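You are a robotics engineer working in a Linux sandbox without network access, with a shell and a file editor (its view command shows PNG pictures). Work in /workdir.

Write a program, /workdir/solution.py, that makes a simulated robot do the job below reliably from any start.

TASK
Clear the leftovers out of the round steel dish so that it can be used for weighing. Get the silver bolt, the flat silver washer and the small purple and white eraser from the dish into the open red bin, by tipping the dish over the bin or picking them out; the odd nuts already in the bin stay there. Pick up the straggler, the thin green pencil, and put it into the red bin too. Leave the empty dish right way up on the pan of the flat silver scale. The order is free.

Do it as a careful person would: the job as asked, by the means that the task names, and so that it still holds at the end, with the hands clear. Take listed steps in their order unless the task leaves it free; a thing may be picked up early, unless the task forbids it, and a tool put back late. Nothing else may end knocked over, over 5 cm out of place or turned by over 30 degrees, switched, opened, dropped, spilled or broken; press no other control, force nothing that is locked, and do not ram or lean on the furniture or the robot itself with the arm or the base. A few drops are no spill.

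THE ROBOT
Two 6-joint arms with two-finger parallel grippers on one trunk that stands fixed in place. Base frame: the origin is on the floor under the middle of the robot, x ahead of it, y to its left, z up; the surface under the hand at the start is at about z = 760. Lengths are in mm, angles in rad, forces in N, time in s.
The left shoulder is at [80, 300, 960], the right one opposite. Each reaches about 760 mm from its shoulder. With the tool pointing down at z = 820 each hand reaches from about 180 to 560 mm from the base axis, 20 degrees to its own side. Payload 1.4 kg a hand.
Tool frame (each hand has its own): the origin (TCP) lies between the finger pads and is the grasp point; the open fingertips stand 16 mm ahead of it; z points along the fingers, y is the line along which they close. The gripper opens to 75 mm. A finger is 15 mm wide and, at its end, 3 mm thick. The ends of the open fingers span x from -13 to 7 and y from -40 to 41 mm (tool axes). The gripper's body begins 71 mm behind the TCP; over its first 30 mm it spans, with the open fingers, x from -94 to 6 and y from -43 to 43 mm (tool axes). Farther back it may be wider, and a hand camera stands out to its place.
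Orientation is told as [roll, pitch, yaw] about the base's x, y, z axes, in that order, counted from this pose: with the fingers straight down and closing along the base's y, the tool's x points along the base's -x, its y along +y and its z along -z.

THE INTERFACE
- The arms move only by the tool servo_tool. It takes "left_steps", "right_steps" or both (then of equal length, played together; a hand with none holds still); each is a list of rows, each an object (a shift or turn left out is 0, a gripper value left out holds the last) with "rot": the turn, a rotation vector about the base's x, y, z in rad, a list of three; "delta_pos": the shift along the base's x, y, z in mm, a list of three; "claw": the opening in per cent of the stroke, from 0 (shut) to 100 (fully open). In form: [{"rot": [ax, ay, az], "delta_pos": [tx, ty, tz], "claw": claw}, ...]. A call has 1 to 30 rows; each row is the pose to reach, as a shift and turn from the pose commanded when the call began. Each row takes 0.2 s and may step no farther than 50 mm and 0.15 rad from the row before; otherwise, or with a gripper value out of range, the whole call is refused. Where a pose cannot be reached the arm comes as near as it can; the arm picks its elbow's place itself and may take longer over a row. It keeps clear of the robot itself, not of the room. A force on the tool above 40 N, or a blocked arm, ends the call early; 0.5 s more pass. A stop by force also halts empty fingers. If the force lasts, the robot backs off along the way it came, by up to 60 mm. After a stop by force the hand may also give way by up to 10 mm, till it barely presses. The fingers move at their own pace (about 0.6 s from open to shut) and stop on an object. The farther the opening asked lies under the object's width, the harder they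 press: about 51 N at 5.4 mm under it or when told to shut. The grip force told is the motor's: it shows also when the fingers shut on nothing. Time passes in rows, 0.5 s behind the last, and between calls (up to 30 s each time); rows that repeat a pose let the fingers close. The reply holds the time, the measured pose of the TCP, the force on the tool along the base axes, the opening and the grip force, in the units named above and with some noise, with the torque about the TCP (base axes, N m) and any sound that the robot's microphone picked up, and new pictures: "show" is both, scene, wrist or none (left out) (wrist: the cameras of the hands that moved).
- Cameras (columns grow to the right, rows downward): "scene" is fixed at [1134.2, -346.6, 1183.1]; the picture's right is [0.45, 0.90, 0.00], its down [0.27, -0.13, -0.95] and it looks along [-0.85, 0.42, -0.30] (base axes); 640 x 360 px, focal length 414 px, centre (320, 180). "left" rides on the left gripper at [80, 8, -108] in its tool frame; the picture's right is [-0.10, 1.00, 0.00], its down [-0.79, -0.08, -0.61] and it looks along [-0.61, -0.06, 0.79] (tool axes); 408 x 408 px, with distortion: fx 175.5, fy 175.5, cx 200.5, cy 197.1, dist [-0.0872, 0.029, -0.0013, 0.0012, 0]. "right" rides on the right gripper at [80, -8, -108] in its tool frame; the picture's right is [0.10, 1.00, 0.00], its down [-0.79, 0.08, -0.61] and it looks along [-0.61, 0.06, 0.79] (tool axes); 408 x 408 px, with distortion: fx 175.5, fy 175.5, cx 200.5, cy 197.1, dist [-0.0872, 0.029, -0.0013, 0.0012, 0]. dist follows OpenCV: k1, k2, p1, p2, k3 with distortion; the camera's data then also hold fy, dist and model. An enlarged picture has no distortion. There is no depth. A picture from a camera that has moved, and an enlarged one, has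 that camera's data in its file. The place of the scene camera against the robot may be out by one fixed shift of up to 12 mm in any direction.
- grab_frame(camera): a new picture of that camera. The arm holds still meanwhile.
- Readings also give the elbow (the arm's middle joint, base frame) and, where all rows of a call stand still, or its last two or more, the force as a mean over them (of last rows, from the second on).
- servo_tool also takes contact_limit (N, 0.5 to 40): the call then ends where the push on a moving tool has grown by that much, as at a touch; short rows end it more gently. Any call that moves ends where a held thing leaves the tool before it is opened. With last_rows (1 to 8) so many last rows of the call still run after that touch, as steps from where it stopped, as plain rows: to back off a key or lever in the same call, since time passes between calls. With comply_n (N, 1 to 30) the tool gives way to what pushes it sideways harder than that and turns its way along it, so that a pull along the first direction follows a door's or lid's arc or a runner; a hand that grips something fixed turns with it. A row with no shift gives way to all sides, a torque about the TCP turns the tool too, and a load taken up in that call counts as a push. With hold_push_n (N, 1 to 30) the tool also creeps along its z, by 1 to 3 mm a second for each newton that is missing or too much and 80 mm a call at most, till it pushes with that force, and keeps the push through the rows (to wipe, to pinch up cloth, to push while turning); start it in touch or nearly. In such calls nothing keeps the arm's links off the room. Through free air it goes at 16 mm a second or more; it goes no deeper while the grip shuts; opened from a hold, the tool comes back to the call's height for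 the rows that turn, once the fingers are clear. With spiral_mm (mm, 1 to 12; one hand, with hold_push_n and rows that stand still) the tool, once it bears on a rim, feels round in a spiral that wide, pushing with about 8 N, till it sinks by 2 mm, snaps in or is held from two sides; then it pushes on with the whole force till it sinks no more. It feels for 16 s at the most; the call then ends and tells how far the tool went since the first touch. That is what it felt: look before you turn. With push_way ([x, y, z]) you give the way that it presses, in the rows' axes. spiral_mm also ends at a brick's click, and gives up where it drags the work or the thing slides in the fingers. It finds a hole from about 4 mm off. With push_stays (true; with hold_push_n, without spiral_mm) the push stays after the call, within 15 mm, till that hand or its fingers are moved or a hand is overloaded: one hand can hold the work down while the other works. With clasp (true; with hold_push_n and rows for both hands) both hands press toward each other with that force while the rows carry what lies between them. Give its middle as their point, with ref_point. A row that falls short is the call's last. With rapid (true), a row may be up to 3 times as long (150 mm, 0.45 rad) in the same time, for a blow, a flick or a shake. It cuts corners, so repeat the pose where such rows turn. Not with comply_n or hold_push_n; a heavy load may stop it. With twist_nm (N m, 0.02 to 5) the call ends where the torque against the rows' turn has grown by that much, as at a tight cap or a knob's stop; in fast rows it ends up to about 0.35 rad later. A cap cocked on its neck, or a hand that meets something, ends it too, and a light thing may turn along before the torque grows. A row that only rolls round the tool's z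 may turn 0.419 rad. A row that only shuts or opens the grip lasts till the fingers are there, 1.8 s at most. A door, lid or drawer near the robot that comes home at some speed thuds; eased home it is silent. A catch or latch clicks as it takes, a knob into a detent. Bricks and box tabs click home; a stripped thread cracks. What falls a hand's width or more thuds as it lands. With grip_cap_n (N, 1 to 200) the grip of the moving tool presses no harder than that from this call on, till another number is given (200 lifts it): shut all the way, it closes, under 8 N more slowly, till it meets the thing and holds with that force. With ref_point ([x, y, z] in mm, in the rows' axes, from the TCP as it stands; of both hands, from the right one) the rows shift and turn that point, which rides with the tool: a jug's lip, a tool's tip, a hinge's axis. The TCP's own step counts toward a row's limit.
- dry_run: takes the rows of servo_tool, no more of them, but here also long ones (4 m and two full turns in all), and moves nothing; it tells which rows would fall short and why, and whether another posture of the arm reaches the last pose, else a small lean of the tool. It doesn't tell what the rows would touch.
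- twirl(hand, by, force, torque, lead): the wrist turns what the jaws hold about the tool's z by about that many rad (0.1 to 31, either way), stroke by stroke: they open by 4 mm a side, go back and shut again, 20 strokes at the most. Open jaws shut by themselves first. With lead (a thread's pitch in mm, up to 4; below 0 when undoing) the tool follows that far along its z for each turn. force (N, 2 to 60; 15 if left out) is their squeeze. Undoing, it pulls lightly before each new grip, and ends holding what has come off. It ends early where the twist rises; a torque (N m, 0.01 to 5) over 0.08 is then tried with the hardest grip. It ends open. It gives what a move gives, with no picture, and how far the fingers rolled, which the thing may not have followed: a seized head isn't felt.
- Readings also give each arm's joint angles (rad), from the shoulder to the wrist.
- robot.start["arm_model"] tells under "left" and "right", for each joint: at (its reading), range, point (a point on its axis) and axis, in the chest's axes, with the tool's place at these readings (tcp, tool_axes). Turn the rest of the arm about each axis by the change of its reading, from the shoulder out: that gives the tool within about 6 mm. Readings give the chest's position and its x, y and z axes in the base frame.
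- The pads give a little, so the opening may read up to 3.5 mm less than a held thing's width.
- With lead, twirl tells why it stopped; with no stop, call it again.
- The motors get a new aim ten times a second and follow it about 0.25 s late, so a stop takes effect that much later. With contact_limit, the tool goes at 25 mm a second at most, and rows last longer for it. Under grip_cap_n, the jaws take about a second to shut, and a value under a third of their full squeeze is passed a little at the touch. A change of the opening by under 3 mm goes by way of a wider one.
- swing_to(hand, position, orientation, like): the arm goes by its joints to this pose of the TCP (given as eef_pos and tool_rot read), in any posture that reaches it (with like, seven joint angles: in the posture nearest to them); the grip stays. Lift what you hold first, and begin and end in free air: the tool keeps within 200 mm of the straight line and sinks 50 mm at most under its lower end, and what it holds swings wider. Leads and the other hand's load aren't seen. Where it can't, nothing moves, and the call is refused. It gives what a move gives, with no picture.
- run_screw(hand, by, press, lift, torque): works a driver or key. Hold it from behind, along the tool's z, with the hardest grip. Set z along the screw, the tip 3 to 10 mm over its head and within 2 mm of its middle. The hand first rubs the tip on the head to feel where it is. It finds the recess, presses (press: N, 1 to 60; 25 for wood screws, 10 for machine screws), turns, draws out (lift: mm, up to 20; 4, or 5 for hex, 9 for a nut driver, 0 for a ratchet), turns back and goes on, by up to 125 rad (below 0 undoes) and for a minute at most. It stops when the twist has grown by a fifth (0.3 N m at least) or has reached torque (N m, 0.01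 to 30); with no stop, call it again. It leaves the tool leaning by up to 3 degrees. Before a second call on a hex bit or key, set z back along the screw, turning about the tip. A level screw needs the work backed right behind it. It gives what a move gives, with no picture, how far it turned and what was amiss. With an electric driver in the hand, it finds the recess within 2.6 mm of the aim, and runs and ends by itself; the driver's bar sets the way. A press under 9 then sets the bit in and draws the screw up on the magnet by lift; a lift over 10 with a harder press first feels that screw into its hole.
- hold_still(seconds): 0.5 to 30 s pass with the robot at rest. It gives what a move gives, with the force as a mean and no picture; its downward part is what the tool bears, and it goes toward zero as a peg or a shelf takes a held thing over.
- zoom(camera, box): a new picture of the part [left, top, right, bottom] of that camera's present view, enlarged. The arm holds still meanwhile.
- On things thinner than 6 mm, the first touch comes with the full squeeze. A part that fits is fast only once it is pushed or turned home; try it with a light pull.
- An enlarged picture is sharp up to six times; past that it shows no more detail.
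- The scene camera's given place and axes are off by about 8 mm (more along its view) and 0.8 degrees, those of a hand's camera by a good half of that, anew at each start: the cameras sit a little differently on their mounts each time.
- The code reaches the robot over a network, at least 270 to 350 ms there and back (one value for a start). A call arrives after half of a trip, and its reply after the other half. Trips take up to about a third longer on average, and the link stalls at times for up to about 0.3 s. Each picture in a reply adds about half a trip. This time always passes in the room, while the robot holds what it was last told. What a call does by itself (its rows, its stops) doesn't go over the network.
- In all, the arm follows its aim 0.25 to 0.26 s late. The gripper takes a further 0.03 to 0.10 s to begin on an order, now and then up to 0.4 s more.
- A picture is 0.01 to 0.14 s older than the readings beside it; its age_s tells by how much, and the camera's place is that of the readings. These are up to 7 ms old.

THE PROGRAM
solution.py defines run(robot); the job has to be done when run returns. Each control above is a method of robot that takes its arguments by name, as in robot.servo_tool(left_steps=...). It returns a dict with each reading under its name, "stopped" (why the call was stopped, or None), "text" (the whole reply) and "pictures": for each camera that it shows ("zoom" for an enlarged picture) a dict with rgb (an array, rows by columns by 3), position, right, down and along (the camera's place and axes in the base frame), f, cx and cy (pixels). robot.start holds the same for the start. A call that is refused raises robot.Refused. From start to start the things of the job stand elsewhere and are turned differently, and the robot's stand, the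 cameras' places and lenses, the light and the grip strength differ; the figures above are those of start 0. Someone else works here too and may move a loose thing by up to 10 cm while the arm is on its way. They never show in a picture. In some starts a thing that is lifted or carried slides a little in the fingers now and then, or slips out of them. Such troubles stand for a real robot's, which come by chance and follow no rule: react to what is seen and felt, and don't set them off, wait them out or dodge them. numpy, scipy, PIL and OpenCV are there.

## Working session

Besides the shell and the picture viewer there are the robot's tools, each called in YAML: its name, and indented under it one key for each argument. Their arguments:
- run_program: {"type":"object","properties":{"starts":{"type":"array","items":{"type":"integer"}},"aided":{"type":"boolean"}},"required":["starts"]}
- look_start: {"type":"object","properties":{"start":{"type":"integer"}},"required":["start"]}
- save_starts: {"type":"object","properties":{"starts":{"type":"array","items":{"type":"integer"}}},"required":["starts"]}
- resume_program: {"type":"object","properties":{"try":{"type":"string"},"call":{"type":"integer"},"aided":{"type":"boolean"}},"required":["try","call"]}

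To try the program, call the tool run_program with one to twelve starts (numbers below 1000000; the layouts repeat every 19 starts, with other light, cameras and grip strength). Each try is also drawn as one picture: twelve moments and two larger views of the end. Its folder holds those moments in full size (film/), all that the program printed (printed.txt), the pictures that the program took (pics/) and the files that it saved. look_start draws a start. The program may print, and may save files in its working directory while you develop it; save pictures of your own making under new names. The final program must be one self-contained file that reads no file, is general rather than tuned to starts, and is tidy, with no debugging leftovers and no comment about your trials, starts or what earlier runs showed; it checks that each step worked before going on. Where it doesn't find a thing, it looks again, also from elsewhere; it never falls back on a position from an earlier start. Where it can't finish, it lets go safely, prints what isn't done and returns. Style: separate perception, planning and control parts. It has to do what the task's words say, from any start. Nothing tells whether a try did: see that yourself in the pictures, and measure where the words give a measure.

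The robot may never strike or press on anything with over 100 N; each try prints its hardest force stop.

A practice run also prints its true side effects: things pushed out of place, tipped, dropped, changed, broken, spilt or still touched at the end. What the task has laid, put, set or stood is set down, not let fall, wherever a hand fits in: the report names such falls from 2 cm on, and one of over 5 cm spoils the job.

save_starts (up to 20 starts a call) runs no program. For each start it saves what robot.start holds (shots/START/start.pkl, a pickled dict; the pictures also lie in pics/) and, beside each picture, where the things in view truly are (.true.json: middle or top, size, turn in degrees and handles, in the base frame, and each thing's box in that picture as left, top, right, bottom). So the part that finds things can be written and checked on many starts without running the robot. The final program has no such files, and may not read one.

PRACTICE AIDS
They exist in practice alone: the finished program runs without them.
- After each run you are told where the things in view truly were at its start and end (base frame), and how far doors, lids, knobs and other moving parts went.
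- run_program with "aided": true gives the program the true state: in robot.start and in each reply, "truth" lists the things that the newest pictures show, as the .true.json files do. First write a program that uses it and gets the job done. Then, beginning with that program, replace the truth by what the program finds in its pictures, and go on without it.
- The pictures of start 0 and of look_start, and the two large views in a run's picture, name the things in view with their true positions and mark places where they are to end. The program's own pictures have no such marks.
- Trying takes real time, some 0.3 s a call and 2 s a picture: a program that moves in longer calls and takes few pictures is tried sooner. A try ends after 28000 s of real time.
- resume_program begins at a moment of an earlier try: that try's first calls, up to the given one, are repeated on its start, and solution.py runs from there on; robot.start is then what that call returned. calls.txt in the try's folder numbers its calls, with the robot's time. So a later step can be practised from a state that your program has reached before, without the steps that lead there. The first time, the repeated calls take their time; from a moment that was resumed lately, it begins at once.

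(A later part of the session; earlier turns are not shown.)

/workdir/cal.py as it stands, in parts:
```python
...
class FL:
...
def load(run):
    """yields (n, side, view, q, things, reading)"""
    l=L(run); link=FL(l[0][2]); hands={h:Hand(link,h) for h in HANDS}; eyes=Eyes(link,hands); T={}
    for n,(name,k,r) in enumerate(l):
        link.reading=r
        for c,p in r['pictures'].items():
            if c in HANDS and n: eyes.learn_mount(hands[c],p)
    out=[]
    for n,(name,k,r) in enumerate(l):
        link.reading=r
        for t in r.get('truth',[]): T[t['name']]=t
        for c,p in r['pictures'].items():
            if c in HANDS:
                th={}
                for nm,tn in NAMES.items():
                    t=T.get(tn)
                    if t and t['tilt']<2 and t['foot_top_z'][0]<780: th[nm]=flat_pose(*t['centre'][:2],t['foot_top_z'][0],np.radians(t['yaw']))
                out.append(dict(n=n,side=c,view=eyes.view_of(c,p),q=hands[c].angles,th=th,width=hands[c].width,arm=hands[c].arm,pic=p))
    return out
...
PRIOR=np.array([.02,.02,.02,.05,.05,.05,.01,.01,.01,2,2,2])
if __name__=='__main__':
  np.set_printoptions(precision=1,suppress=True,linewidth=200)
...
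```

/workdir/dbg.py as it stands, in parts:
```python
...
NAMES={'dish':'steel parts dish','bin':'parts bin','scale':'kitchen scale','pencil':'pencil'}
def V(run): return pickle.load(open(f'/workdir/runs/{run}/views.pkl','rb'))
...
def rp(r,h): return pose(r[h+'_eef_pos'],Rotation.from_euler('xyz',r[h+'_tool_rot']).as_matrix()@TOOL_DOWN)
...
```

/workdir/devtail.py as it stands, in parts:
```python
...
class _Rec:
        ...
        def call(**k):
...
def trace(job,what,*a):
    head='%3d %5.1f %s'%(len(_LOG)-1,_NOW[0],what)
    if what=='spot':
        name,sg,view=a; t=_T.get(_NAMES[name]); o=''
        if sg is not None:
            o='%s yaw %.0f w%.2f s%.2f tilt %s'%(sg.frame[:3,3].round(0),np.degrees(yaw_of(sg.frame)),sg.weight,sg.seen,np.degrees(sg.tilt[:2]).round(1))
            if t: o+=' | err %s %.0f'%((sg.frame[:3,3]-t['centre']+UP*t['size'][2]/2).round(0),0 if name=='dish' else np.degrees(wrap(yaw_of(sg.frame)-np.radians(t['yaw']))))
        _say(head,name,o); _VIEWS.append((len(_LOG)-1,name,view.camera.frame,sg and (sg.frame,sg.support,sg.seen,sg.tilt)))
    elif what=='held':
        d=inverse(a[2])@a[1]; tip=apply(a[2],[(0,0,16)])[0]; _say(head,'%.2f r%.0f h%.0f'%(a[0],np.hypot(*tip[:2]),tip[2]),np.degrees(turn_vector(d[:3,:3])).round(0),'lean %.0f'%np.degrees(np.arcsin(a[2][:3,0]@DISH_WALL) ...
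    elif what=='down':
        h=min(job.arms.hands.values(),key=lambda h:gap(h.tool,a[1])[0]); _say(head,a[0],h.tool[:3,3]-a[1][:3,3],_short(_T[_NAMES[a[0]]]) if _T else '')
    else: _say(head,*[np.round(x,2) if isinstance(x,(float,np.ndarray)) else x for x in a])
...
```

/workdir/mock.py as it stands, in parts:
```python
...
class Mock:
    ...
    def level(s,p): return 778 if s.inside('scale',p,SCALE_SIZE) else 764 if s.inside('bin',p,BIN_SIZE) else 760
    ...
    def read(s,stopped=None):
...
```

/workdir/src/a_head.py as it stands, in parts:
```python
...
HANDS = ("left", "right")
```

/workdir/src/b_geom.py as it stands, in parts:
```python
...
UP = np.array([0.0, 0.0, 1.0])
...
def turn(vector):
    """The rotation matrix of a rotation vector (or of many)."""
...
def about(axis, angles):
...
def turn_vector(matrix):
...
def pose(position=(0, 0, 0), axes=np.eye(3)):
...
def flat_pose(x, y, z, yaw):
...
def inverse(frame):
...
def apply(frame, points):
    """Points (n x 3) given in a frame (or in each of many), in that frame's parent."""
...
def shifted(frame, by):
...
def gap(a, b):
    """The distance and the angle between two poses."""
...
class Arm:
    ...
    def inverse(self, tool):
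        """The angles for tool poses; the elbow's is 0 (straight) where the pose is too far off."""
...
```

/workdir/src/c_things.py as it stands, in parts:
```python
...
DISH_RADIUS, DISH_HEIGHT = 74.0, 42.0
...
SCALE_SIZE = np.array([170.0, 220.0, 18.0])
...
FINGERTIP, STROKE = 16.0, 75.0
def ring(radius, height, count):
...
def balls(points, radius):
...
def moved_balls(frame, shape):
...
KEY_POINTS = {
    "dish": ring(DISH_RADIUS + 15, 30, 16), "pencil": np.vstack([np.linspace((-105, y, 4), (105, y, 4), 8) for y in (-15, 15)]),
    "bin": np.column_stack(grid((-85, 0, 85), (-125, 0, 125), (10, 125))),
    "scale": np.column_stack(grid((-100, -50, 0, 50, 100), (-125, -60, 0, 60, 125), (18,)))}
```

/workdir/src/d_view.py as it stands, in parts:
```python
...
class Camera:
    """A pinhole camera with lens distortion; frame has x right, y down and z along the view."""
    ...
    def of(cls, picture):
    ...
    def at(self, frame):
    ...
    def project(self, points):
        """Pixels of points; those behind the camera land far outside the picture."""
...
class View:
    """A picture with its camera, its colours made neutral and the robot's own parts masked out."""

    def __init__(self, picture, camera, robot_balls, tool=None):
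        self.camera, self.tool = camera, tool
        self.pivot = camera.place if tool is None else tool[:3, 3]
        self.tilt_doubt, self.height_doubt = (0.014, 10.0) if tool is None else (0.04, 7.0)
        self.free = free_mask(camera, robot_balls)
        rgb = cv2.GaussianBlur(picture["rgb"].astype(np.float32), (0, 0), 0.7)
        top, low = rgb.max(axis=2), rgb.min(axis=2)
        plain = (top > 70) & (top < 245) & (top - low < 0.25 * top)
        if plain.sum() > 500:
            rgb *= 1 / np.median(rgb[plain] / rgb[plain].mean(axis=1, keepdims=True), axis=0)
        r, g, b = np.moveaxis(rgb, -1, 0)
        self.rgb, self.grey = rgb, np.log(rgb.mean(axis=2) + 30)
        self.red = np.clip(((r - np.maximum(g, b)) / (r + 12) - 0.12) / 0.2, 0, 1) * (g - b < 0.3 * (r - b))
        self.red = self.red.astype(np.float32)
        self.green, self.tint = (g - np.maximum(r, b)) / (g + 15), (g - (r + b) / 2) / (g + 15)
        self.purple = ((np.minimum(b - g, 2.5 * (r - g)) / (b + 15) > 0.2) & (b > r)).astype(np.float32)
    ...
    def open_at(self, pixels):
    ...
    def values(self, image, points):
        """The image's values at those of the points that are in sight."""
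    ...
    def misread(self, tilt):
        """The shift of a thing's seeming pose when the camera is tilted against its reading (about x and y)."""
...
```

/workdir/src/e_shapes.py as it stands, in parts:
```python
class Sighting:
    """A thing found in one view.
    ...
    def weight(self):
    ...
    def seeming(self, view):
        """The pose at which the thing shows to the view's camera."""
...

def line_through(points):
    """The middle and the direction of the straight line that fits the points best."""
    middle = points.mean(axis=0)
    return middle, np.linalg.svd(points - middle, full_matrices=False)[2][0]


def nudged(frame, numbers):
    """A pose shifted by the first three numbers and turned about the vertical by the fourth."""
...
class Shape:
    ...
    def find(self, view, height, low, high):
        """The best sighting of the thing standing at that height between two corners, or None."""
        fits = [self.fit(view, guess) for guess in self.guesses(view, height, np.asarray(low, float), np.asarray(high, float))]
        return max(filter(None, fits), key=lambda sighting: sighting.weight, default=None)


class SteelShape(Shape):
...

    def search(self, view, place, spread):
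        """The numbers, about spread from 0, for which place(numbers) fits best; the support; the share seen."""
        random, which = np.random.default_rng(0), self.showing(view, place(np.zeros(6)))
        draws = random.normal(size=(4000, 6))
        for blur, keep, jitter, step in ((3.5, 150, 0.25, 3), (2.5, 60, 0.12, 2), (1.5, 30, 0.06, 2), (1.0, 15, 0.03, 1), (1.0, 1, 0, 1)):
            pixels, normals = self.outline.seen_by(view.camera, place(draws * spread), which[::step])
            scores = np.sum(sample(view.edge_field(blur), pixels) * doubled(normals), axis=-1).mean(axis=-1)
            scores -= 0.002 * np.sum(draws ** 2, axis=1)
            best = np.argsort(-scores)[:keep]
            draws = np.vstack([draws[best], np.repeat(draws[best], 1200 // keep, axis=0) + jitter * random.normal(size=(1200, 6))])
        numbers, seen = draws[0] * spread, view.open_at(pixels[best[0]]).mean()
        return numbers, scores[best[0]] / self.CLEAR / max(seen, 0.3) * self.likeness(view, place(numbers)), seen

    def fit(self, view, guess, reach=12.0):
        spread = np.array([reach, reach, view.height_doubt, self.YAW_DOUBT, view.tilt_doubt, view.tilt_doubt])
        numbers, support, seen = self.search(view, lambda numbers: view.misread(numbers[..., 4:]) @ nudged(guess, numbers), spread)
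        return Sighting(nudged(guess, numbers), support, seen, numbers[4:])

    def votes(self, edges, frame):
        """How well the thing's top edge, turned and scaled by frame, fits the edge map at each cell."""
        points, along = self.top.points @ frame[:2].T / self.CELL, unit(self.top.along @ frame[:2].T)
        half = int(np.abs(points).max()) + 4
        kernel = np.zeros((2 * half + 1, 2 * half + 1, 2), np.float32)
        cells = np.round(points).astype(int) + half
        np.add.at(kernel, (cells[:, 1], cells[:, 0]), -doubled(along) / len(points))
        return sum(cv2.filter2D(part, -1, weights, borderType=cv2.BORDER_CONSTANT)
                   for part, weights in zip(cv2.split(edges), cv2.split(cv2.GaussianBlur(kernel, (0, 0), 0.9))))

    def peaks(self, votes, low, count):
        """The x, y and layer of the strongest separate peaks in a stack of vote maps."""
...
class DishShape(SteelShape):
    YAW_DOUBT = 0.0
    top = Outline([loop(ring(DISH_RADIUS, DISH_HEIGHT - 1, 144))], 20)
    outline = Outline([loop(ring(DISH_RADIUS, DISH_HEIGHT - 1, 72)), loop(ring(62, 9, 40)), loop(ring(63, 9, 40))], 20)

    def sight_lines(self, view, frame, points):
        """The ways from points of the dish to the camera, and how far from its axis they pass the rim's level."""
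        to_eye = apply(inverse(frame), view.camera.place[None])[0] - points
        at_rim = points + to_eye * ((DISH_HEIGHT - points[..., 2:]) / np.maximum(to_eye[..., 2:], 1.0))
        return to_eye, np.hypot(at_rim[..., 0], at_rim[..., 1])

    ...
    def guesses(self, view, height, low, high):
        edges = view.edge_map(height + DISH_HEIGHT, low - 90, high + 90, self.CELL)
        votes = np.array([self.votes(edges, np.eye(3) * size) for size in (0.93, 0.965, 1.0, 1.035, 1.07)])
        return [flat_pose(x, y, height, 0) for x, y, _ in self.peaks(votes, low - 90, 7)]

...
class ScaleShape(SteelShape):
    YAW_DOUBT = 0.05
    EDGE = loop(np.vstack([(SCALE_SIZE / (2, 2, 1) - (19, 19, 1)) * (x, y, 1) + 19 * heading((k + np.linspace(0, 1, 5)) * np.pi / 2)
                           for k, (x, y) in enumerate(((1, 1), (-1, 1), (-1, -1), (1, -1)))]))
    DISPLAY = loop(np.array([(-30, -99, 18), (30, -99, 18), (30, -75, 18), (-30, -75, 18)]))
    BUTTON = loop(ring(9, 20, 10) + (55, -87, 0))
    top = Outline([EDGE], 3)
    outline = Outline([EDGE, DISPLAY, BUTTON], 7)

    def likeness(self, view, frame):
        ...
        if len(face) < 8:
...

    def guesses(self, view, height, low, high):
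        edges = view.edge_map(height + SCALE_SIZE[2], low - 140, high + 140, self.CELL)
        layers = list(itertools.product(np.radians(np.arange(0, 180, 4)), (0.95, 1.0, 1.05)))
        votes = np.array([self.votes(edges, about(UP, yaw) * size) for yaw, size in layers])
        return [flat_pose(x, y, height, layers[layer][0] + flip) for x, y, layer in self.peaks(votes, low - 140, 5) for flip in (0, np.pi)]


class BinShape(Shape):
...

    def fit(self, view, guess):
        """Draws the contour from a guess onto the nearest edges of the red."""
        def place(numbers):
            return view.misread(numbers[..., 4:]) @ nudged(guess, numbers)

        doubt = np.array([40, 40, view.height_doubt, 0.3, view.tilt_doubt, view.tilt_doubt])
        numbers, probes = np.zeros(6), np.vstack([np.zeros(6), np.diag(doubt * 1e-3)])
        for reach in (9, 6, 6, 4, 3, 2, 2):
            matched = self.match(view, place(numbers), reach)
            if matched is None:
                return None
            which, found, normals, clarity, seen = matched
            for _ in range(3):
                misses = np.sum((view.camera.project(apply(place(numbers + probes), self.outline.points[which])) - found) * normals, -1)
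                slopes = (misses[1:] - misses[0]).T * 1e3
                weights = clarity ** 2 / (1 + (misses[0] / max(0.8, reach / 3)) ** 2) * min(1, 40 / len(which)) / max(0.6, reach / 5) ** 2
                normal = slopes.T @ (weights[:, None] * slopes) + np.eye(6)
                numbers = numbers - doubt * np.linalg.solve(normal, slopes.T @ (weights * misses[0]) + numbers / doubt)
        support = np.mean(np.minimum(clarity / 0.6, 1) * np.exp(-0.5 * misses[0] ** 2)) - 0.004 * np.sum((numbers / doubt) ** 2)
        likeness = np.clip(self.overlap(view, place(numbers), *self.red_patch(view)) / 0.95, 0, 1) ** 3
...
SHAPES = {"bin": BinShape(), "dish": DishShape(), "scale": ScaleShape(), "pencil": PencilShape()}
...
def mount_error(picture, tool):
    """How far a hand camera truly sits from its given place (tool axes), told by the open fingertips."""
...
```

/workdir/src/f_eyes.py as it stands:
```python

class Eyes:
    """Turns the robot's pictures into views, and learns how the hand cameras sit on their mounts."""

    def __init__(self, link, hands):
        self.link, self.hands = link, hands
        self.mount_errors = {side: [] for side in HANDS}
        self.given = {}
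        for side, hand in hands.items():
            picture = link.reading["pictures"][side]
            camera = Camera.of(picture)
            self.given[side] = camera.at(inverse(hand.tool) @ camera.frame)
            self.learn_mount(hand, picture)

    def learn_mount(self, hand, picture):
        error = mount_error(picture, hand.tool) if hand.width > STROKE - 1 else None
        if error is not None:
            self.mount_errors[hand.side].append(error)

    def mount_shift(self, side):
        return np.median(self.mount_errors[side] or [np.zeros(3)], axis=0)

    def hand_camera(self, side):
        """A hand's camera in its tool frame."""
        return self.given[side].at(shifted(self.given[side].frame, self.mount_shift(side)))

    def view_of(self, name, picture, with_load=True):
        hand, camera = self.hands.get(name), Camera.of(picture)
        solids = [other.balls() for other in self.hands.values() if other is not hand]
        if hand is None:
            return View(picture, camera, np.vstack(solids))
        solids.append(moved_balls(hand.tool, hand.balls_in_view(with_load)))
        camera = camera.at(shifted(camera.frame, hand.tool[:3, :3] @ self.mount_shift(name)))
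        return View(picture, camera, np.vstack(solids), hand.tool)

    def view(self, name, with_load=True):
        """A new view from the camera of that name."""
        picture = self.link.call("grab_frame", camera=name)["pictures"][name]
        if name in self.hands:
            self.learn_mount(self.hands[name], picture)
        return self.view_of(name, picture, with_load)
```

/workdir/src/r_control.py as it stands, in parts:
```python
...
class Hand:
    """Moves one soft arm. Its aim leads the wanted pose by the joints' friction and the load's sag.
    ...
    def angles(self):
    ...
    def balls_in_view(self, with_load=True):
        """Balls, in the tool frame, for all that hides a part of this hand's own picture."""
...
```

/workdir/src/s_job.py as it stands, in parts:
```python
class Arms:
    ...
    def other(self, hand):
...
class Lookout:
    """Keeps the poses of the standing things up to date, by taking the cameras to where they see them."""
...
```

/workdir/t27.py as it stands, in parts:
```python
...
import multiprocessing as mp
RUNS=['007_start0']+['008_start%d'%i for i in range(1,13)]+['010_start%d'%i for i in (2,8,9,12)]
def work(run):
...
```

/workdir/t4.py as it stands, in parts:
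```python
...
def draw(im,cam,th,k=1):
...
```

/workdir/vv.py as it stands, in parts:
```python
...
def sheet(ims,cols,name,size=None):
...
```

```bash
cd /workdir && cp -r src src_010 && python - <<'EOF'
import re
def sub(f,a,b,n=1):
    s=open(f).read(); assert s.count(a)>=1,(f,a); open(f,'w').write(s.replace(a,b) if n==0 else s.replace(a,b,n))
sub('src/d_view.py','''    """A picture with its camera, its colours made neutral and the robot's own parts masked out."""

    def __init__(self, picture, camera, robot_balls, tool=None):
        self.camera, self.tool = camera, tool
        self.pivot = camera.place if tool is None else tool[:3, 3]
        self.tilt_doubt, self.height_doubt = (0.014, 10.0) if tool is None else (0.04, 7.0)
''','''    """A picture with its camera, its colours made neutral and the robot's own parts masked out.

    doubts tell by how much the camera's tilt and height may be off; tool is the hand that carries it.
    """

    def __init__(self, picture, camera, robot_balls, doubts, tool=None):
        self.camera, self.tool = camera, tool
        self.pivot = camera.place if tool is None else tool[:3, 3]
        self.tilt_doubt, self.height_doubt = doubts
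''')
sub('src/e_shapes.py','''    def fit(self, view, guess, reach=12.0):
        spread = np.array([reach, reach, view.height_doubt, self.YAW_DOUBT, view.tilt_doubt, view.tilt_doubt])
        numbers, support, seen = self.search(view, lambda numbers: view.misread(numbers[..., 4:]) @ nudged(guess, numbers), spread)
        return Sighting(nudged(guess, numbers), support, seen, numbers[4:])
''','''    def fit(self, view, guess, reach=9.0):
        """Samples shifts, turns and camera tilts; changes of height and tilt keep the top on the guess's line of sight."""
        def level_pose(numbers):
            sight = apply(inverse(view.misread(numbers[..., 4:])), [view.camera.place, guess[:3, 3] + UP * self.HEIGHT])
            eye, ray = sight[..., 0, :], sight[..., 1, :] - sight[..., 0, :]
            top = eye + ray * (guess[2, 3] + self.HEIGHT + numbers[..., 2:3] - eye[..., 2:]) / ray[..., 2:]
            return pose(top - UP * self.HEIGHT + numbers[..., :3] * (1, 1, 0), about(UP, numbers[..., 3]) @ guess[:3, :3])

        spread = np.array([reach, reach, view.height_doubt, self.YAW_DOUBT, view.tilt_doubt, view.tilt_doubt])
        numbers, support, seen = self.search(view, lambda numbers: view.misread(numbers[..., 4:]) @ level_pose(numbers), spread)
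        return Sighting(level_pose(numbers), support, seen, numbers[4:])
''')
sub('src/e_shapes.py','    YAW_DOUBT = 0.0\n','    HEIGHT, YAW_DOUBT = DISH_HEIGHT, 0.0\n')
sub('src/e_shapes.py','    YAW_DOUBT = 0.05\n','    HEIGHT, YAW_DOUBT = SCALE_SIZE[2], 0.05\n')
sub('src/e_shapes.py','for size in (0.93, 0.965, 1.0, 1.035, 1.07)])','for size in np.exp(0.035 * np.arange(-3, 4))])')
sub('src/e_shapes.py','(0.95, 1.0, 1.05)))','(0.93, 0.975, 1.025, 1.075)))')
open('src/f_eyes.py','w').write('''

class Eyes:
    """Turns the robot's pictures into views, and learns how far the hands and their cameras are from their readings."""

    SCENE_DOUBTS, FIRST_DOUBTS, LATER_DOUBTS = (0.014, 10.0), (0.055, 12.0), (0.035, 9.0)

    def __init__(self, link, hands):
        self.link, self.hands = link, hands
        self.mount_errors, self.pose_errors = ({side: [] for side in HANDS} for _ in range(2))
        self.given = {}
        for side, hand in hands.items():
            picture = link.reading["pictures"][side]
            camera = Camera.of(picture)
            self.given[side] = camera.at(inverse(hand.tool) @ camera.frame)
            self.learn_mount(hand, picture)

    def learn_mount(self, hand, picture):
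        error = mount_error(picture, hand.tool) if hand.width > STROKE - 1 else None
        if error is not None:
            self.mount_errors[hand.side].append(error)

    def learn_pose(self, hand, sighting, level):
        """Notes what a thing on a known level tells of the hand's tilt, against the arm's plane, and of its height."""
        tilt = about(UP, -hand.angles[0]) @ (self.tilt(hand, hand.tool) + sighting.tilt)
        self.pose_errors[hand.side].append((*tilt[:2], sighting.frame[2, 3] - level))

    def tilt(self, hand, tool):
        """The turn by which a hand that reads that pose is truly tilted."""
        return about(UP, hand.arm.inverse(tool)[0]) @ (typical(self.pose_errors[hand.side]) * (1, 1, 0))

    def sag(self, hand):
        """How much lower than it reads a hand truly is."""
        return typical(self.pose_errors[hand.side])[2]

    def truly(self, hand, tool, sign=1):
        """The true pose of a hand that reads that pose; with sign -1, the reading for a true pose."""
        return pose(tool[:3, 3], turn(sign * self.tilt(hand, tool)) @ tool[:3, :3])

    def hand_camera(self, side):
        """A hand's camera in its tool frame."""
        return self.given[side].at(shifted(self.given[side].frame, typical(self.mount_errors[side])))

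    def view_of(self, name, picture, with_load=True):
        hand = self.hands.get(name)
        solids = [other.balls() for other in self.hands.values() if other is not hand]
        if hand is None:
            return View(picture, Camera.of(picture), np.vstack(solids), self.SCENE_DOUBTS)
        tool, camera = self.truly(hand, hand.tool), self.hand_camera(name)
        solids.append(moved_balls(tool, hand.balls_in_view(with_load)))
        doubts = self.LATER_DOUBTS if self.pose_errors[name] else self.FIRST_DOUBTS
        return View(picture, camera.at(tool @ camera.frame), np.vstack(solids), doubts, tool)

    def view(self, name, with_load=True):
        """A new view from the camera of that name."""
        picture = self.link.call("grab_frame", camera=name)["pictures"][name]
        if name in self.hands:
            self.learn_mount(self.hands[name], picture)
        return self.view_of(name, picture, with_load)


def typical(errors):
    return np.median(errors or [np.zeros(3)], axis=0)
''')
EOF
cat > t29.py <<'EOF'
"""replay the hand views in order with online pose learning; compare with the reference fits"""
from cal import *
import multiprocessing as mp
RUNS=['007_start0']+['008_start%d'%i for i in range(1,13)]+['010_start%d'%i for i in (2,8,9,12)]
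REF={(r[0],r[1],r[3]):r for r in pickle.load(open('ref.pkl','rb'))}
SURE={'bin':.45,'dish':.8,'scale':.8}
def work(run):
    vs={}
    for n,name,cf,sg in V(run): vs.setdefault(n,set()).add(name)
    l=L(run); link=FL(l[0][2]); hands={h:Hand(link,h) for h in HANDS}; eyes=Eyes(link,hands); T={}; out=[]
    for n,(nm,k,r) in enumerate(l):
        link.reading=r
        for t in r.get('truth',[]): T[t['name']]=t
        if nm!='grab_frame' or k['camera']=='scene': continue
        c=k['camera']; p=r['pictures'][c]; h=hands[c]; eyes.learn_mount(h,p)
        dm=inverse(h.tool)@Camera.of(p).frame; assert gap(dm,eyes.given[c].frame)[0]<1.5 and gap(dm,eyes.given[c].frame)[1]<.02,gap(dm,eyes.given[c].frame)
        for name in sorted(vs.get(n,())):
            t=T.get(NAMES[name])
            if not t or (t['tilt']>2 and name!='pencil') or t['foot_top_z'][0]>780 or h.width<10: continue
            t=flat_pose(*t['centre'][:2],t['foot_top_z'][0],np.radians(t['yaw'])); v=eyes.view_of(c,p)
            if v.open_at(v.camera.project(apply(t,KEY_POINTS[name]))).mean()<.4: continue
            sg=SHAPES[name].find(v,t[2,3]+eyes.sag(h),t[:2,3]-130,t[:2,3]+130); ref=REF.get((run,n,name))
            if sg is None: out.append((run,n,name,c,0,0,np.full(3,99.),ref)); continue
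            out.append((run,n,name,c,sg.weight,sg.seen,(sg.frame-t)[:3,3],ref))
            if name in SURE and sg.weight>SURE[name] and sg.seen>.7: eyes.learn_pose(h,sg,t[2,3])
    return out
if __name__=='__main__':
    with mp.Pool(2) as p: R=sum(p.map(work,RUNS,1),[])
    for name in SHAPES:
        E=[r for r in R if r[2]==name]; w=np.array([r[4] for r in E]); e=np.array([r[6] for r in E])
        print(name,len(E),'w 5/50%',np.percentile(w,[5,50]),'rms',np.sqrt((e**2).mean(0)),'ref rms',name!='pencil' and np.sqrt(np.mean([r[7][7]**2 for r in E if r[7]],0)))
        for r in E:
            if r[4]<Lookout.GOOD[name] or np.hypot(*r[6][:2])>24 or r[7] and r[7][5]>r[4]+.15: print('   ',r[0][2:3],r[0][9:],r[1],r[3][0],'%.2f s%.2f'%r[4:6],r[6].round(0),r[7] and ('%.2f'%r[7][5],r[7][7].round(0)))
EOF
OMP_NUM_THREADS=1 OPENBLAS_NUM_THREADS=1 timeout 570 python t29.py
```

```text
multiprocessing.pool.RemoteTraceback: 
"""
Traceback (most recent call last):
  File "/workdir/t29.py", line 16, in work
    dm=inverse(h.tool)@Camera.of(p).frame; assert gap(dm,eyes.given[c].frame)[0]<1.5 and gap(dm,eyes.given[c].frame)[1]<.02,gap(dm,eyes.given[c].frame)
                                                  ^^^^^^^^^^^^^^^^^^^^^^^^^^^^^^^^^^^^^^^^^^^^^^^^^^^^^^^^^^^^^^^^^^^^^^^^^
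AssertionError: (np.float64(1.5465003483027435), np.float64(0.005352991419778923))
"""

The above exception was the direct cause of the following exception:

Traceback (most recent call last):
  File "/workdir/t29.py", line 28, in <module>
    with mp.Pool(2) as p: R=sum(p.map(work,RUNS,1),[])
                                ~~~~~^^^^^^^^^^^^^
AssertionError: (np.float64(1.5465003483027435), np.float64(0.005352991419778923))
```

```bash
cd /workdir && cat > t30.py <<'EOF'
from cal import *
for run in ['007_start0','010_start8']:
    l=L(run); o=[]
    for n,(nm,k,r) in enumerate(l):
        if n==0 or nm=='grab_frame' and k['camera']=='left':
            dm=inverse(rp(r,'left'))@Camera.of(r['pictures']['left']).frame; o.append([*dm[:3,3],*np.degrees(turn_vector(dm[:3,:3]))])
    o=np.array(o); print(o[0],o.mean(0),o.std(0))
print({k:v for k,v in r['pictures'][list(r['pictures'])[0]].items() if k!='rgb'}, r['left_tool_rot'])
EOF
python t30.py
```

```text
[  80.14    7.31 -107.39  -28.54  -31.3    91.85] [  79.73    7.7  -107.71  -28.44  -31.35   91.81] [0.59 0.46 0.28 0.11 0.08 0.04]
[  80.53    6.95 -107.52  -28.38  -31.38   91.72] [  79.98    7.47 -107.7   -28.41  -31.36   91.71] [0.79 0.67 0.35 0.09 0.08 0.04]Traceback (most recent call last):
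  File "/workdir/t30.py", line 8, in <module>
    print({k:v for k,v in r['pictures'][list(r['pictures'])[0]].items() if k!='rgb'}, r['left_tool_rot'])
                                        ~~~~~~~~~~~~~~~~~~~^^^
IndexError: list index out of range
```

```bash
cd /workdir && python - <<'EOF'
def sub(f,a,b,n=1):
    s=open(f).read(); assert s.count(a)>=1,(f,a); open(f,'w').write(s.replace(a,b) if n==0 else s.replace(a,b,n))
sub('src/f_eyes.py','''        hand = self.hands.get(name)
''','''        hand, camera = self.hands.get(name), Camera.of(picture)
''')
sub('src/f_eyes.py','View(picture, Camera.of(picture), np','View(picture, camera, np')
sub('src/f_eyes.py','''        tool, camera = self.truly(hand, hand.tool), self.hand_camera(name)
''','''        tool, mount = self.truly(hand, hand.tool), shifted(inverse(hand.tool) @ camera.frame, typical(self.mount_errors[name]))
''')
sub('src/f_eyes.py','camera.at(tool @ camera.frame), np','camera.at(tool @ mount), np')
s=open('t29.py').read(); import re
s=re.sub(r'        dm=.*\n','',s); open('t29.py','w').write(s)
EOF
OMP_NUM_THREADS=1 OPENBLAS_NUM_THREADS=1 timeout 570 python t29.py
```

```text
bin 41 w 5/50% [0.58 0.67] rms [7.49 5.95 6.12] ref rms [6.73 5.92 6.12]
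dish 79 w 5/50% [0.73 0.91] rms [143.38  39.45  10.69] ref rms [ 8.58 10.18 11.05]
    8 3 37 l 0.95 s1.00 [1272.  338.    4.] ('0.90', array([  4.,   2., -10.]))
    8 3 41 l 0.63 s0.52 [20.  1. -9.] ('0.67', array([ 10.,  16., -11.]))
    8 5 38 l 0.88 s1.00 [ 20. -18.  -7.] ('0.86', array([ 20., -18.,  -9.]))
    0 8 55 l 0.93 s1.00 [-19. -23.  25.] ('0.89', array([-23., -24.,  23.]))
    0 8 59 l 0.80 s1.00 [-12. -22.  23.] ('0.78', array([-13., -17.,  30.]))
    0 8 65 l 0.79 s0.88 [-17. -20.  22.] ('0.75', array([-17., -19.,  21.]))
    0 8 68 l 0.83 s1.00 [-13. -29.  19.] ('0.62', array([-14., -18.,  25.]))
    0 8 70 l 0.91 s0.95 [-26. -29.   5.] ('0.90', array([-27., -27.,  -4.]))
    0 8 74 l 0.92 s0.85 [-22. -29.  -4.] ('0.89', array([-25., -25.,   2.]))
    0 8 83 r 0.62 s0.69 [-10.  15.  -2.] ('0.70', array([11.,  3.,  8.]))
    0 8 85 r 0.73 s0.88 [  8. -10. -30.] ('1.03', array([ 15., -18.,  13.]))
scale 21 w 5/50% [0.83 1.13] rms [ 7.84 11.92  8.85] ref rms [ 8.83 11.45  9.35]
    0 8 53 l 0.79 s1.00 [ -8. -28.  16.] ('0.73', array([  5., -25.,  22.]))
    0 8 55 l 1.00 s0.98 [-20. -26.  21.] ('0.95', array([-25., -26.,  18.]))
pencil 59 w 5/50% [0.71 0.98] rms [9.73 9.68 7.11] ref rms False
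    8 5 11 l 0.85 s1.00 [ 26. -24.  -9.] None
    8 5 13 l 0.87 s1.00 [ 23. -22.  -9.] None
    0 8 148 r 0.83 s1.00 [23.  6.  4.] None
    0 8 150 r 0.82 s1.00 [23.  7.  4.] None
```

```bash
cd /workdir && cat > t31.py <<'EOF'
from cal import *
ims=[]
for run,ns in (('010_start8',(83,85,55)),('008_start3',(37,))):
  for d in load(run):
    if d['n'] in ns:
        v=d['view']; t=d['th']['dish']; S=SHAPES['dish']; im=d['pic']['rgb'].copy()
        fits=[(S.fit(v,g),g) for g in S.guesses(v,t[2,3],t[:2,3]-130,t[:2,3]+130)]
        for sg,g in fits: print(d['n'],(g-t)[:2,3].round(0),'%.2f'%sg.weight,(sg.frame-t)[:3,3].round(0),np.degrees(sg.tilt[:2]).round(1))
        sg=max(fits,key=lambda f:f[0].weight)[0]
        ims.append(t4.draw(cv2.resize(im,None,fx=1.5,fy=1.5),v.camera,{'dish':sg.seeming(v)},1.5)[:420])
sheet(ims,2,'v/a.png')
EOF
python t31.py
```

```text
55 [ -1. -49.] 0.79 [ 17. -61. -14.] [ 0.1 -2.7]
55 [  8. -64.] 0.88 [-23. -26.  24.] [5.4 4.1]
55 [-220.  122.] 0.51 [-259.  119.  -12.] [-0.5  7.2]
55 [-64. 110.] 0.20 [-88. 103.  -3.] [1.2 0.4]
55 [-88.  98.] 0.24 [-101.   97.   -8.] [-0.1  3.7]
55 [-76.  95.] 0.23 [-91.  99.  -6.] [0.3 1.2]
55 [-64. -25.] 0.22 [-93. -42.   6.] [-2.1  2.2]
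83 [ 2. 17.] 0.61 [-12.  11.   2.] [-1.7  3.3]
83 [11. -4.] 0.68 [ 7. -2.  6.] [1.4 0.7]
83 [-13.  -1.] 0.58 [-21.   3.   8.] [-2.   4.7]
83 [62. 56.] 0.38 [60. 50. -3.] [-2.6  0.9]
83 [-58. -10.] 0.47 [-72.   6.  32.] [0.3 0.5]
83 [83. 47.] 0.44 [57. 59.  6.] [0.3 3.8]
83 [182.  41.] 0.38 [239.  50.   1.] [ 3.4 -4.9]
85 [ -1. -37.] 0.73 [ 11.  -9. -21.] [5.2 0.2]
85 [-52. -55.] 0.23 [-43. -58.   0.] [ 1.  -4.3]
85 [-55. -37.] 0.23 [-61. -61.   6.] [-3.1  3.1]
85 [-22. -58.] 0.64 [ 18. -22.   1.] [ 2.7 -3.7]
85 [-40. -28.] 0.46 [ -8. -27. -18.] [-0.   1.9]
85 [185. -52.] 0.40 [284. -40.  -6.] [ 1.8 -7.2]
85 [ -70. -187.] 0.23 [ -41. -207.   -7.] [-3.4 -6.7]
37 [89. 35.] 0.83 [236.  62.  18.] [ 3.1 -8. ]
37 [86. 20.] 0.69 [58. 17. -0.] [2.  1.6]
37 [80. 44.] 0.00 [9449. 1942.    1.] [ 0.5 -9.9]
37 [20. 86.] 0.65 [1137.  582.   -5.] [  1.2 -11.3]
37 [ 65. -34.] 0.60 [ 84. -21.  -7.] [-0.5  2.6]
37 [-10.  71.] 0.89 [2275. 1155.  -32.] [  7.9 -10.4]
37 [44. 98.] 0.48 [719. 392.  -2.] [ 6.5 -6.9]
```

View /workdir/v/a.png

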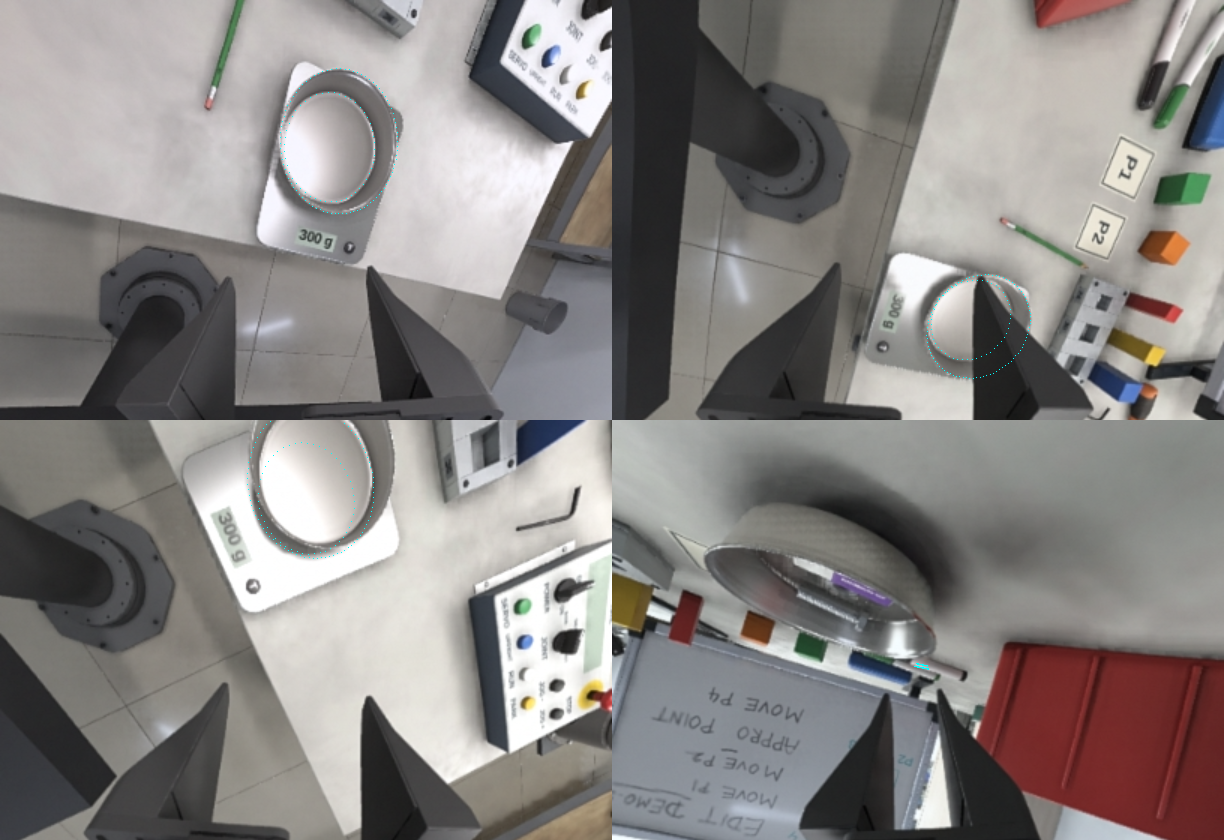

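```bash
cd /workdir && python - <<'EOF'
def sub(f,a,b,n=1):
    s=open(f).read(); assert s.count(a)>=1,(f,a); open(f,'w').write(s.replace(a,b) if n==0 else s.replace(a,b,n))
f='src/e_shapes.py'
s=open(f).read()
a=s.index('    def fit(self, view, guess, reach=9.0):'); b=s.index('    def votes(self')
s=s[:a]+'''    def fit(self, view, guess):
        """Samples shifts, distances, turns and camera tilts; whatever the tilt, the top stays near the guess's line of sight."""
        def level_pose(numbers):
            sight = apply(inverse(view.misread(numbers[..., 4:])), [view.camera.place, guess[:3, 3] + UP * self.HEIGHT])
            top = sight[..., 1, :] + numbers[..., 2:3] * (sight[..., 1, :] - sight[..., 0, :])
            return pose(top - UP * self.HEIGHT + numbers[..., :3] * (1, 1, 0), about(UP, numbers[..., 3]) @ guess[:3, :3])

        numbers, support, seen = self.search(
            view, lambda numbers: view.misread(numbers[..., 4:]) @ level_pose(numbers),
            np.array([9, 9, 0.04, self.YAW_DOUBT, view.tilt_doubt, view.tilt_doubt]),
            lambda numbers: ((level_pose(numbers)[..., 2, 3] - guess[2, 3]) / view.height_doubt) ** 2)
        return Sighting(level_pose(numbers), support, seen, numbers[4:])

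    def guess_at(self, view, x, y, height, yaw, size):
        """The pose of a thing whose top shows there, and at that size, on the map of its expected level."""
        top = view.camera.place + ((x, y, height + self.HEIGHT) - view.camera.place) / size
        return flat_pose(*(top - UP * self.HEIGHT), yaw)

'''+s[b:]
open(f,'w').write(s)
sub(f,'''    def search(self, view, place, spread):
        """The numbers, about spread from 0, for which place(numbers) fits best; the support; the share seen."""''','''    def search(self, view, place, spread, oddness=lambda numbers: 0):
        """The numbers, about spread from 0 and not too odd, for which place(numbers) fits best; the support; the share seen."""''')
sub(f,'scores -= 0.002 * np.sum(draws ** 2, axis=1)','scores -= 0.002 * (np.sum(draws ** 2, axis=1) + oddness(draws * spread))')
sub(f,'''        votes = np.array([self.votes(edges, np.eye(3) * size) for size in np.exp(0.035 * np.arange(-3, 4))])
        return [flat_pose(x, y, height, 0) for x, y, _ in self.peaks(votes, low - 90, 7)]''','''        sizes = np.exp(view.size_doubt * np.linspace(-2, 2, 7))
        votes = np.array([self.votes(edges, np.eye(3) * size) for size in sizes])
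        return [self.guess_at(view, x, y, height, 0, sizes[layer]) for x, y, layer in self.peaks(votes, low - 90, 7)]''')
sub(f,'(0.93, 0.975, 1.025, 1.075)))','np.exp(view.size_doubt * np.linspace(-1.5, 1.5, 4))))')
sub(f,'''        return [flat_pose(x, y, height, layers[layer][0] + flip) for x, y, layer in self.peaks(votes, low - 140, 5) for flip in (0, np.pi)]''',
'''        return [self.guess_at(view, x, y, height, layers[layer][0] + flip, layers[layer][1])
                for x, y, layer in self.peaks(votes, low - 140, 5) for flip in (0, np.pi)]''')
sub(f,'np.array([9, 9, 0.04, self.YAW_DOUBT,','np.array([9, 9, 0.8 * view.size_doubt, self.YAW_DOUBT,')
sub('src/d_view.py','''        self.tilt_doubt, self.height_doubt = doubts
''','''        self.tilt_doubt, self.height_doubt, self.size_doubt = doubts
''')
sub('src/d_view.py',"doubts tell by how much the camera's tilt and height may be off;","doubts tell by how much the camera's tilt and height, and so the things' sizes, may be off;")
sub('src/f_eyes.py','(0.014, 10.0), (0.055, 12.0), (0.035, 9.0)','(0.014, 10.0, 0.025), (0.055, 12.0, 0.06), (0.035, 9.0, 0.05)')
EOF
OMP_NUM_THREADS=1 OPENBLAS_NUM_THREADS=1 timeout 570 python t29.py; python t19.py scene
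```

```text
bin 41 w 5/50% [0.58 0.67] rms [7.52 5.95 6.11] ref rms [6.73 5.92 6.12]
dish 79 w 5/50% [0.74 0.89] rms [ 8.15 11.55 11.79] ref rms [ 8.58 10.18 11.05]
    8 3 41 l 0.61 s0.55 [ 19.  19. -13.] ('0.67', array([ 10.,  16., -11.]))
    8 4 42 l 0.78 s0.95 [ 11. -23.  -1.] ('0.89', array([-5.,  0.,  8.]))
    8 5 38 l 0.87 s1.00 [ 19. -17.  -7.] ('0.86', array([ 20., -18.,  -9.]))
    0 8 55 l 0.92 s1.00 [-21. -24.  24.] ('0.89', array([-23., -24.,  23.]))
    0 8 57 l 0.91 s1.00 [-16. -18.  28.] ('0.87', array([-15., -18.,  28.]))
    0 8 65 l 0.78 s0.87 [-17. -20.  22.] ('0.75', array([-17., -19.,  21.]))
    0 8 68 l 0.80 s1.00 [-11. -37.  12.] ('0.62', array([-14., -18.,  25.]))
    0 8 70 l 0.96 s0.95 [-25. -29.  -1.] ('0.90', array([-27., -27.,  -4.]))
    0 8 74 l 0.96 s0.86 [-17. -41. -23.] ('0.89', array([-25., -25.,   2.]))
    0 8 85 r 0.76 s0.88 [  4. -17. -46.] ('1.03', array([ 15., -18.,  13.]))
scale 21 w 5/50% [0.84 1.13] rms [ 8.66 12.22  9.68] ref rms [ 8.83 11.45  9.35]
    0 8 53 l 0.79 s1.00 [ -9. -26.  15.] ('0.73', array([  5., -25.,  22.]))
    0 8 55 l 1.00 s0.98 [-23. -28.  20.] ('0.95', array([-25., -26.,  18.]))
pencil 59 w 5/50% [0.71 0.98] rms [10.17  9.79  6.99] ref rms False
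    8 5 11 l 0.85 s1.00 [ 26. -24.  -9.] None
    8 5 13 l 0.87 s1.00 [ 23. -22.  -9.] None
    0 8 148 r 0.83 s1.00 [23.  6.  3.] None
    0 8 150 r 0.82 s1.00 [24.  7.  3.] None
bin n 38 w min/med 0.13 0.68 rms [29.5 22.3  6.6 36.8]
     4 [   0.6     0.83   -7.64   -3.02    8.87 -178.8 ]
     7 [   0.21    1.   -162.46  -12.73   -3.14 -138.83]
     8 [ 0.39  0.94  2.77 10.89 -2.64  0.68]
     19 [ 0.39  0.99  0.09 25.07 -3.91 -0.68]
     21 [ 0.66  0.59 33.36 -4.6  17.63 -0.19]
     23 [  0.43   0.66  -3.74 -11.09  12.36  -0.39]
     24 [   0.13    1.     52.51 -116.34   11.4    -9.64]
     29 [ 0.29  1.   -2.17 -8.85 14.93 -0.01]
     30 [  0.43   0.88   1.84 -20.8    1.46  -3.13]
     36 [  0.32   0.86  14.55 -21.33   6.51  -0.83]
dish n 38 w min/med 0.61 0.96 rms [36.2 76.3 11.6  0. ]
     21 [  0.76   1.     2.14 -38.17 -18.94   0.  ]
     37 [   0.66    1.    215.79 -464.98    8.62    0.  ]
scale n 38 w min/med 0.61 1.05 rms [46.  49.4 11.4 19.1]
     5 [   0.61    1.    273.53 -233.62  -21.18  -77.45]
     10 [ 0.7   1.   -5.11 42.87 12.71 -0.5 ]
     18 [  1.     1.    40.55 -26.5    8.77  -1.8 ]
     22 [  1.06   1.    12.78 -54.91  25.89  -2.  ]
     37 [  0.72   1.    -3.75 172.4  -31.36  88.19]
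pencil n 38 w min/med 0.00 0.97 rms [65.2 43.6  0.  17.8]
     4 [  0.93   1.   -33.55  12.62   0.     1.25]
     7 [  0.83   1.   -40.31 -15.38   0.    -0.35]
     9 [  1.     1.    31.43 -20.46   0.     0.67]
     15 [  0.93   1.   -26.53  28.41   0.     0.51]
     16 [  0.9    1.   -21.74  39.28   0.    -0.66]
     21 [  0.     1.   261.19 142.38   0.    88.85]
     23 [  0.88   1.   -33.99  20.66   0.     1.24]
     29 [  0.93   1.   -13.61  28.81   0.     0.91]
     31 [ 0.96  1.    4.92 39.11  0.   -0.65]
     33 [ 1.    1.    1.2  30.83  0.   -1.19]
     37 [  0.     1.   288.46 202.51   0.   -64.58]
```

```bash
cd /workdir && cp src/e_shapes.py v/e_sized.py && python - <<'EOF'
def sub(f,a,b,n=1):
    s=open(f).read(); assert s.count(a)>=1,(f,a); open(f,'w').write(s.replace(a,b) if n==0 else s.replace(a,b,n))
f='src/e_shapes.py'
s=open(f).read()
a=s.index('    def guess_at('); b=s.index('    def votes(self')
open(f,'w').write(s[:a]+s[b:])
sub(f,'''        sizes = np.exp(view.size_doubt * np.linspace(-2, 2, 7))
        votes = np.array([self.votes(edges, np.eye(3) * size) for size in sizes])
        return [self.guess_at(view, x, y, height, 0, sizes[layer]) for x, y, layer in self.peaks(votes, low - 90, 7)]''','''        votes = np.array([self.votes(edges, np.eye(3) * size) for size in np.exp(view.size_doubt * np.linspace(-2, 2, 7))])
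        return [flat_pose(x, y, height, 0) for x, y, _ in self.peaks(votes, low - 90, 7)]''')
sub(f,'''        return [self.guess_at(view, x, y, height, layers[layer][0] + flip, layers[layer][1])
                for x, y, layer in self.peaks(votes, low - 140, 5) for flip in (0, np.pi)]''','''        return [flat_pose(x, y, height, layers[layer][0] + flip) for x, y, layer in self.peaks(votes, low - 140, 5) for flip in (0, np.pi)]''')
sub(f,'0.8 * view.size_doubt','view.size_doubt')
EOF
OMP_NUM_THREADS=1 OPENBLAS_NUM_THREADS=1 timeout 570 python t29.py | grep -v pencil; python t19.py scene | grep -A6 -E '^(dish|scale)'
```

```text
bin 41 w 5/50% [0.58 0.68] rms [7.5  5.99 6.07] ref rms [6.73 5.92 6.12]
dish 79 w 5/50% [0.72 0.9 ] rms [ 8.53 12.48 10.  ] ref rms [ 8.58 10.18 11.05]
    8 3 41 l 0.64 s0.53 [ 21.   7. -11.] ('0.67', array([ 10.,  16., -11.]))
    8 4 42 l 0.77 s0.96 [ 12. -23.  -2.] ('0.89', array([-5.,  0.,  8.]))
    8 4 46 l 0.61 s0.90 [ 19. -48.  -1.] ('0.75', array([-5., -0.,  9.]))
    8 5 38 l 0.88 s1.00 [ 20. -17.  -7.] ('0.86', array([ 20., -18.,  -9.]))
    0 8 55 l 0.93 s1.00 [-20. -23.  24.] ('0.89', array([-23., -24.,  23.]))
    0 8 59 l 0.77 s1.00 [ -9. -30.  16.] ('0.78', array([-13., -17.,  30.]))
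    0 8 65 l 0.79 s0.88 [-17. -20.  21.] ('0.75', array([-17., -19.,  21.]))
    0 8 68 l 0.81 s1.00 [-13. -31.  17.] ('0.62', array([-14., -18.,  25.]))
    0 8 70 l 0.91 s0.95 [-26. -29.   5.] ('0.90', array([-27., -27.,  -4.]))
    0 8 74 l 0.90 s0.85 [-21. -31.  -6.] ('0.89', array([-25., -25.,   2.]))
    0 8 83 r 0.61 s0.69 [-10.  15.   0.] ('0.70', array([11.,  3.,  8.]))
    0 8 85 r 0.71 s0.88 [ 11.  -7. -20.] ('1.03', array([ 15., -18.,  13.]))
scale 21 w 5/50% [0.84 1.13] rms [ 8.81 12.14  8.97] ref rms [ 8.83 11.45  9.35]
    0 8 53 l 0.79 s1.00 [ -8. -26.  17.] ('0.73', array([  5., -25.,  22.]))
    0 8 55 l 1.00 s0.98 [-26. -27.  18.] ('0.95', array([-25., -26.,  18.]))
    8 5 11 l 0.85 s1.00 [ 26. -24.  -9.] None
    8 5 13 l 0.87 s1.00 [ 23. -22.  -9.] None
dish n 38 w min/med 0.61 0.96 rms [37.6 84.7  5.5  0. ]
     21 [  0.76   1.     0.93 -37.6   -8.02   0.  ]
     37 [   0.66    1.    226.02 -517.06    1.52    0.  ]
scale n 38 w min/med 0.55 1.06 rms [43.5 47.8  5.3 19.1]
     5 [   0.55    1.    261.54 -202.65   -4.04  -77.34]
     10 [  0.71   1.   -20.83  24.04  -5.43  -1.28]
     21 [  1.04   0.86  22.52 -22.69  -3.06  -0.92]
     22 [  1.03   1.    15.51 -53.01  10.05  -1.93]
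     37 [  0.68   1.    -1.85 197.45  -4.82  88.54]
pencil n 38 w min/med 0.00 0.97 rms [65.2 43.6  0.  17.8]
```

```bash
cd /workdir && python - <<'EOF'
def sub(f,a,b,n=1):
    s=open(f).read(); assert s.count(a)>=1,(f,a); open(f,'w').write(s.replace(a,b) if n==0 else s.replace(a,b,n))
f='src/e_shapes.py'
sub(f,'''        fits = [self.fit(view, guess) for guess in self.guesses(view, height, np.asarray(low, float), np.asarray(high, float))]
        return max(filter(None, fits), key=lambda sighting: sighting.weight, default=None)
''','''        guesses = list(self.guesses(view, height, np.asarray(low, float), np.asarray(high, float)))
        return self.near(view, max(guesses, key=lambda guess: weight(self.fit(view, guess)))) if guesses else None

    def near(self, view, guess):
        """The best sighting of the thing at or close to a pose, or None."""
        return max((self.fit(view, shifted(guess, by)) for by in np.vstack([np.zeros(3), ring(14, 0, 5)])), key=weight)
''')
sub(f,'''def line_through(''','''def weight(sighting):
    return sighting.weight if sighting else 0.0


def line_through(''')
EOF
OMP_NUM_THREADS=1 OPENBLAS_NUM_THREADS=1 timeout 570 python t29.py
```

```text
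bin 41 w 5/50% [0.59 0.68] rms [7.53 5.77 6.09] ref rms [6.73 5.92 6.12]
dish 79 w 5/50% [0.74 0.91] rms [ 8.31 11.92 10.15] ref rms [ 8.58 10.18 11.05]
    8 3 41 l 0.64 s0.53 [ 21.   7. -11.] ('0.67', array([ 10.,  16., -11.]))
    8 4 42 l 0.78 s0.95 [ 11. -22.  -1.] ('0.89', array([-5.,  0.,  8.]))
    8 4 46 l 0.66 s0.77 [  7. -44.   1.] ('0.75', array([-5., -0.,  9.]))
    8 5 38 l 0.88 s1.00 [ 20. -17.  -8.] ('0.86', array([ 20., -18.,  -9.]))
    0 8 55 l 0.93 s1.00 [-20. -22.  24.] ('0.89', array([-23., -24.,  23.]))
    0 8 57 l 0.90 s1.00 [-16. -18.  27.] ('0.87', array([-15., -18.,  28.]))
    0 8 59 l 0.78 s1.00 [-12. -23.  22.] ('0.78', array([-13., -17.,  30.]))
    0 8 65 l 0.79 s0.88 [-17. -20.  17.] ('0.75', array([-17., -19.,  21.]))
    0 8 68 l 0.82 s1.00 [-14. -27.  18.] ('0.62', array([-14., -18.,  25.]))
    0 8 70 l 0.95 s0.94 [-26. -29.   5.] ('0.90', array([-27., -27.,  -4.]))
    0 8 74 l 0.89 s0.85 [-21. -32.  -7.] ('0.89', array([-25., -25.,   2.]))
    0 8 83 r 0.61 s0.69 [-10.  15.   0.] ('0.70', array([11.,  3.,  8.]))
scale 21 w 5/50% [0.84 1.13] rms [ 8.24 12.44  9.26] ref rms [ 8.83 11.45  9.35]
    0 8 53 l 0.79 s1.00 [ -8. -28.  18.] ('0.73', array([  5., -25.,  22.]))
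    0 8 55 l 1.00 s0.98 [-21. -28.  21.] ('0.95', array([-25., -26.,  18.]))
pencil 59 w 5/50% [0.71 0.98] rms [ 9.6  10.1   7.49] ref rms False
    8 5 11 l 0.87 s1.00 [ 26. -24.  -9.] None
    8 5 13 l 0.87 s1.00 [ 22. -22.  -9.] None
```

```bash
cd /workdir && cat > t31.py <<'EOF'
from cal import *
ims=[]
for run,ns in (('008_start4',(42,46)),('008_start3',(41,))):
  for d in load(run):
    if d['n'] in ns:
        v=d['view']; t=d['th']['dish']; S=SHAPES['dish']; im=d['pic']['rgb'].copy()
        for sg in (S.find(v,t[2,3]+6,t[:2,3]-130,t[:2,3]+130),S.near(v,shifted(t,(0,0,6)))):
            print(d['n'],'%.2f'%sg.weight,(sg.frame-t)[:3,3].round(0),np.degrees(sg.tilt[:2]).round(1),v.camera.place[2]-760)
            ims.append(t4.draw(cv2.resize(im,None,fx=1.5,fy=1.5),v.camera,{'dish':sg.seeming(v)},1.5)[:400])
sheet(ims,2,'v/a.png',(510,333))
EOF
python t31.py
```

```text
42 0.84 [-3. -2.  5.] [3.4 1.4] 93.3939972305551
42 0.84 [-3. -2.  4.] [3.6 1.3] 93.3939972305551
46 0.74 [-3. -1.  7.] [0.6 1. ] 97.01731582166542
46 0.74 [3. 2. 4.] [4.5 1.9] 97.01731582166542
41 0.95 [125. 189.  33.] [11.5 -1.3] 94.21550563470794
41 0.46 [ 16.  14. -11.] [ 3.1 -4.9] 94.21550563470794
```

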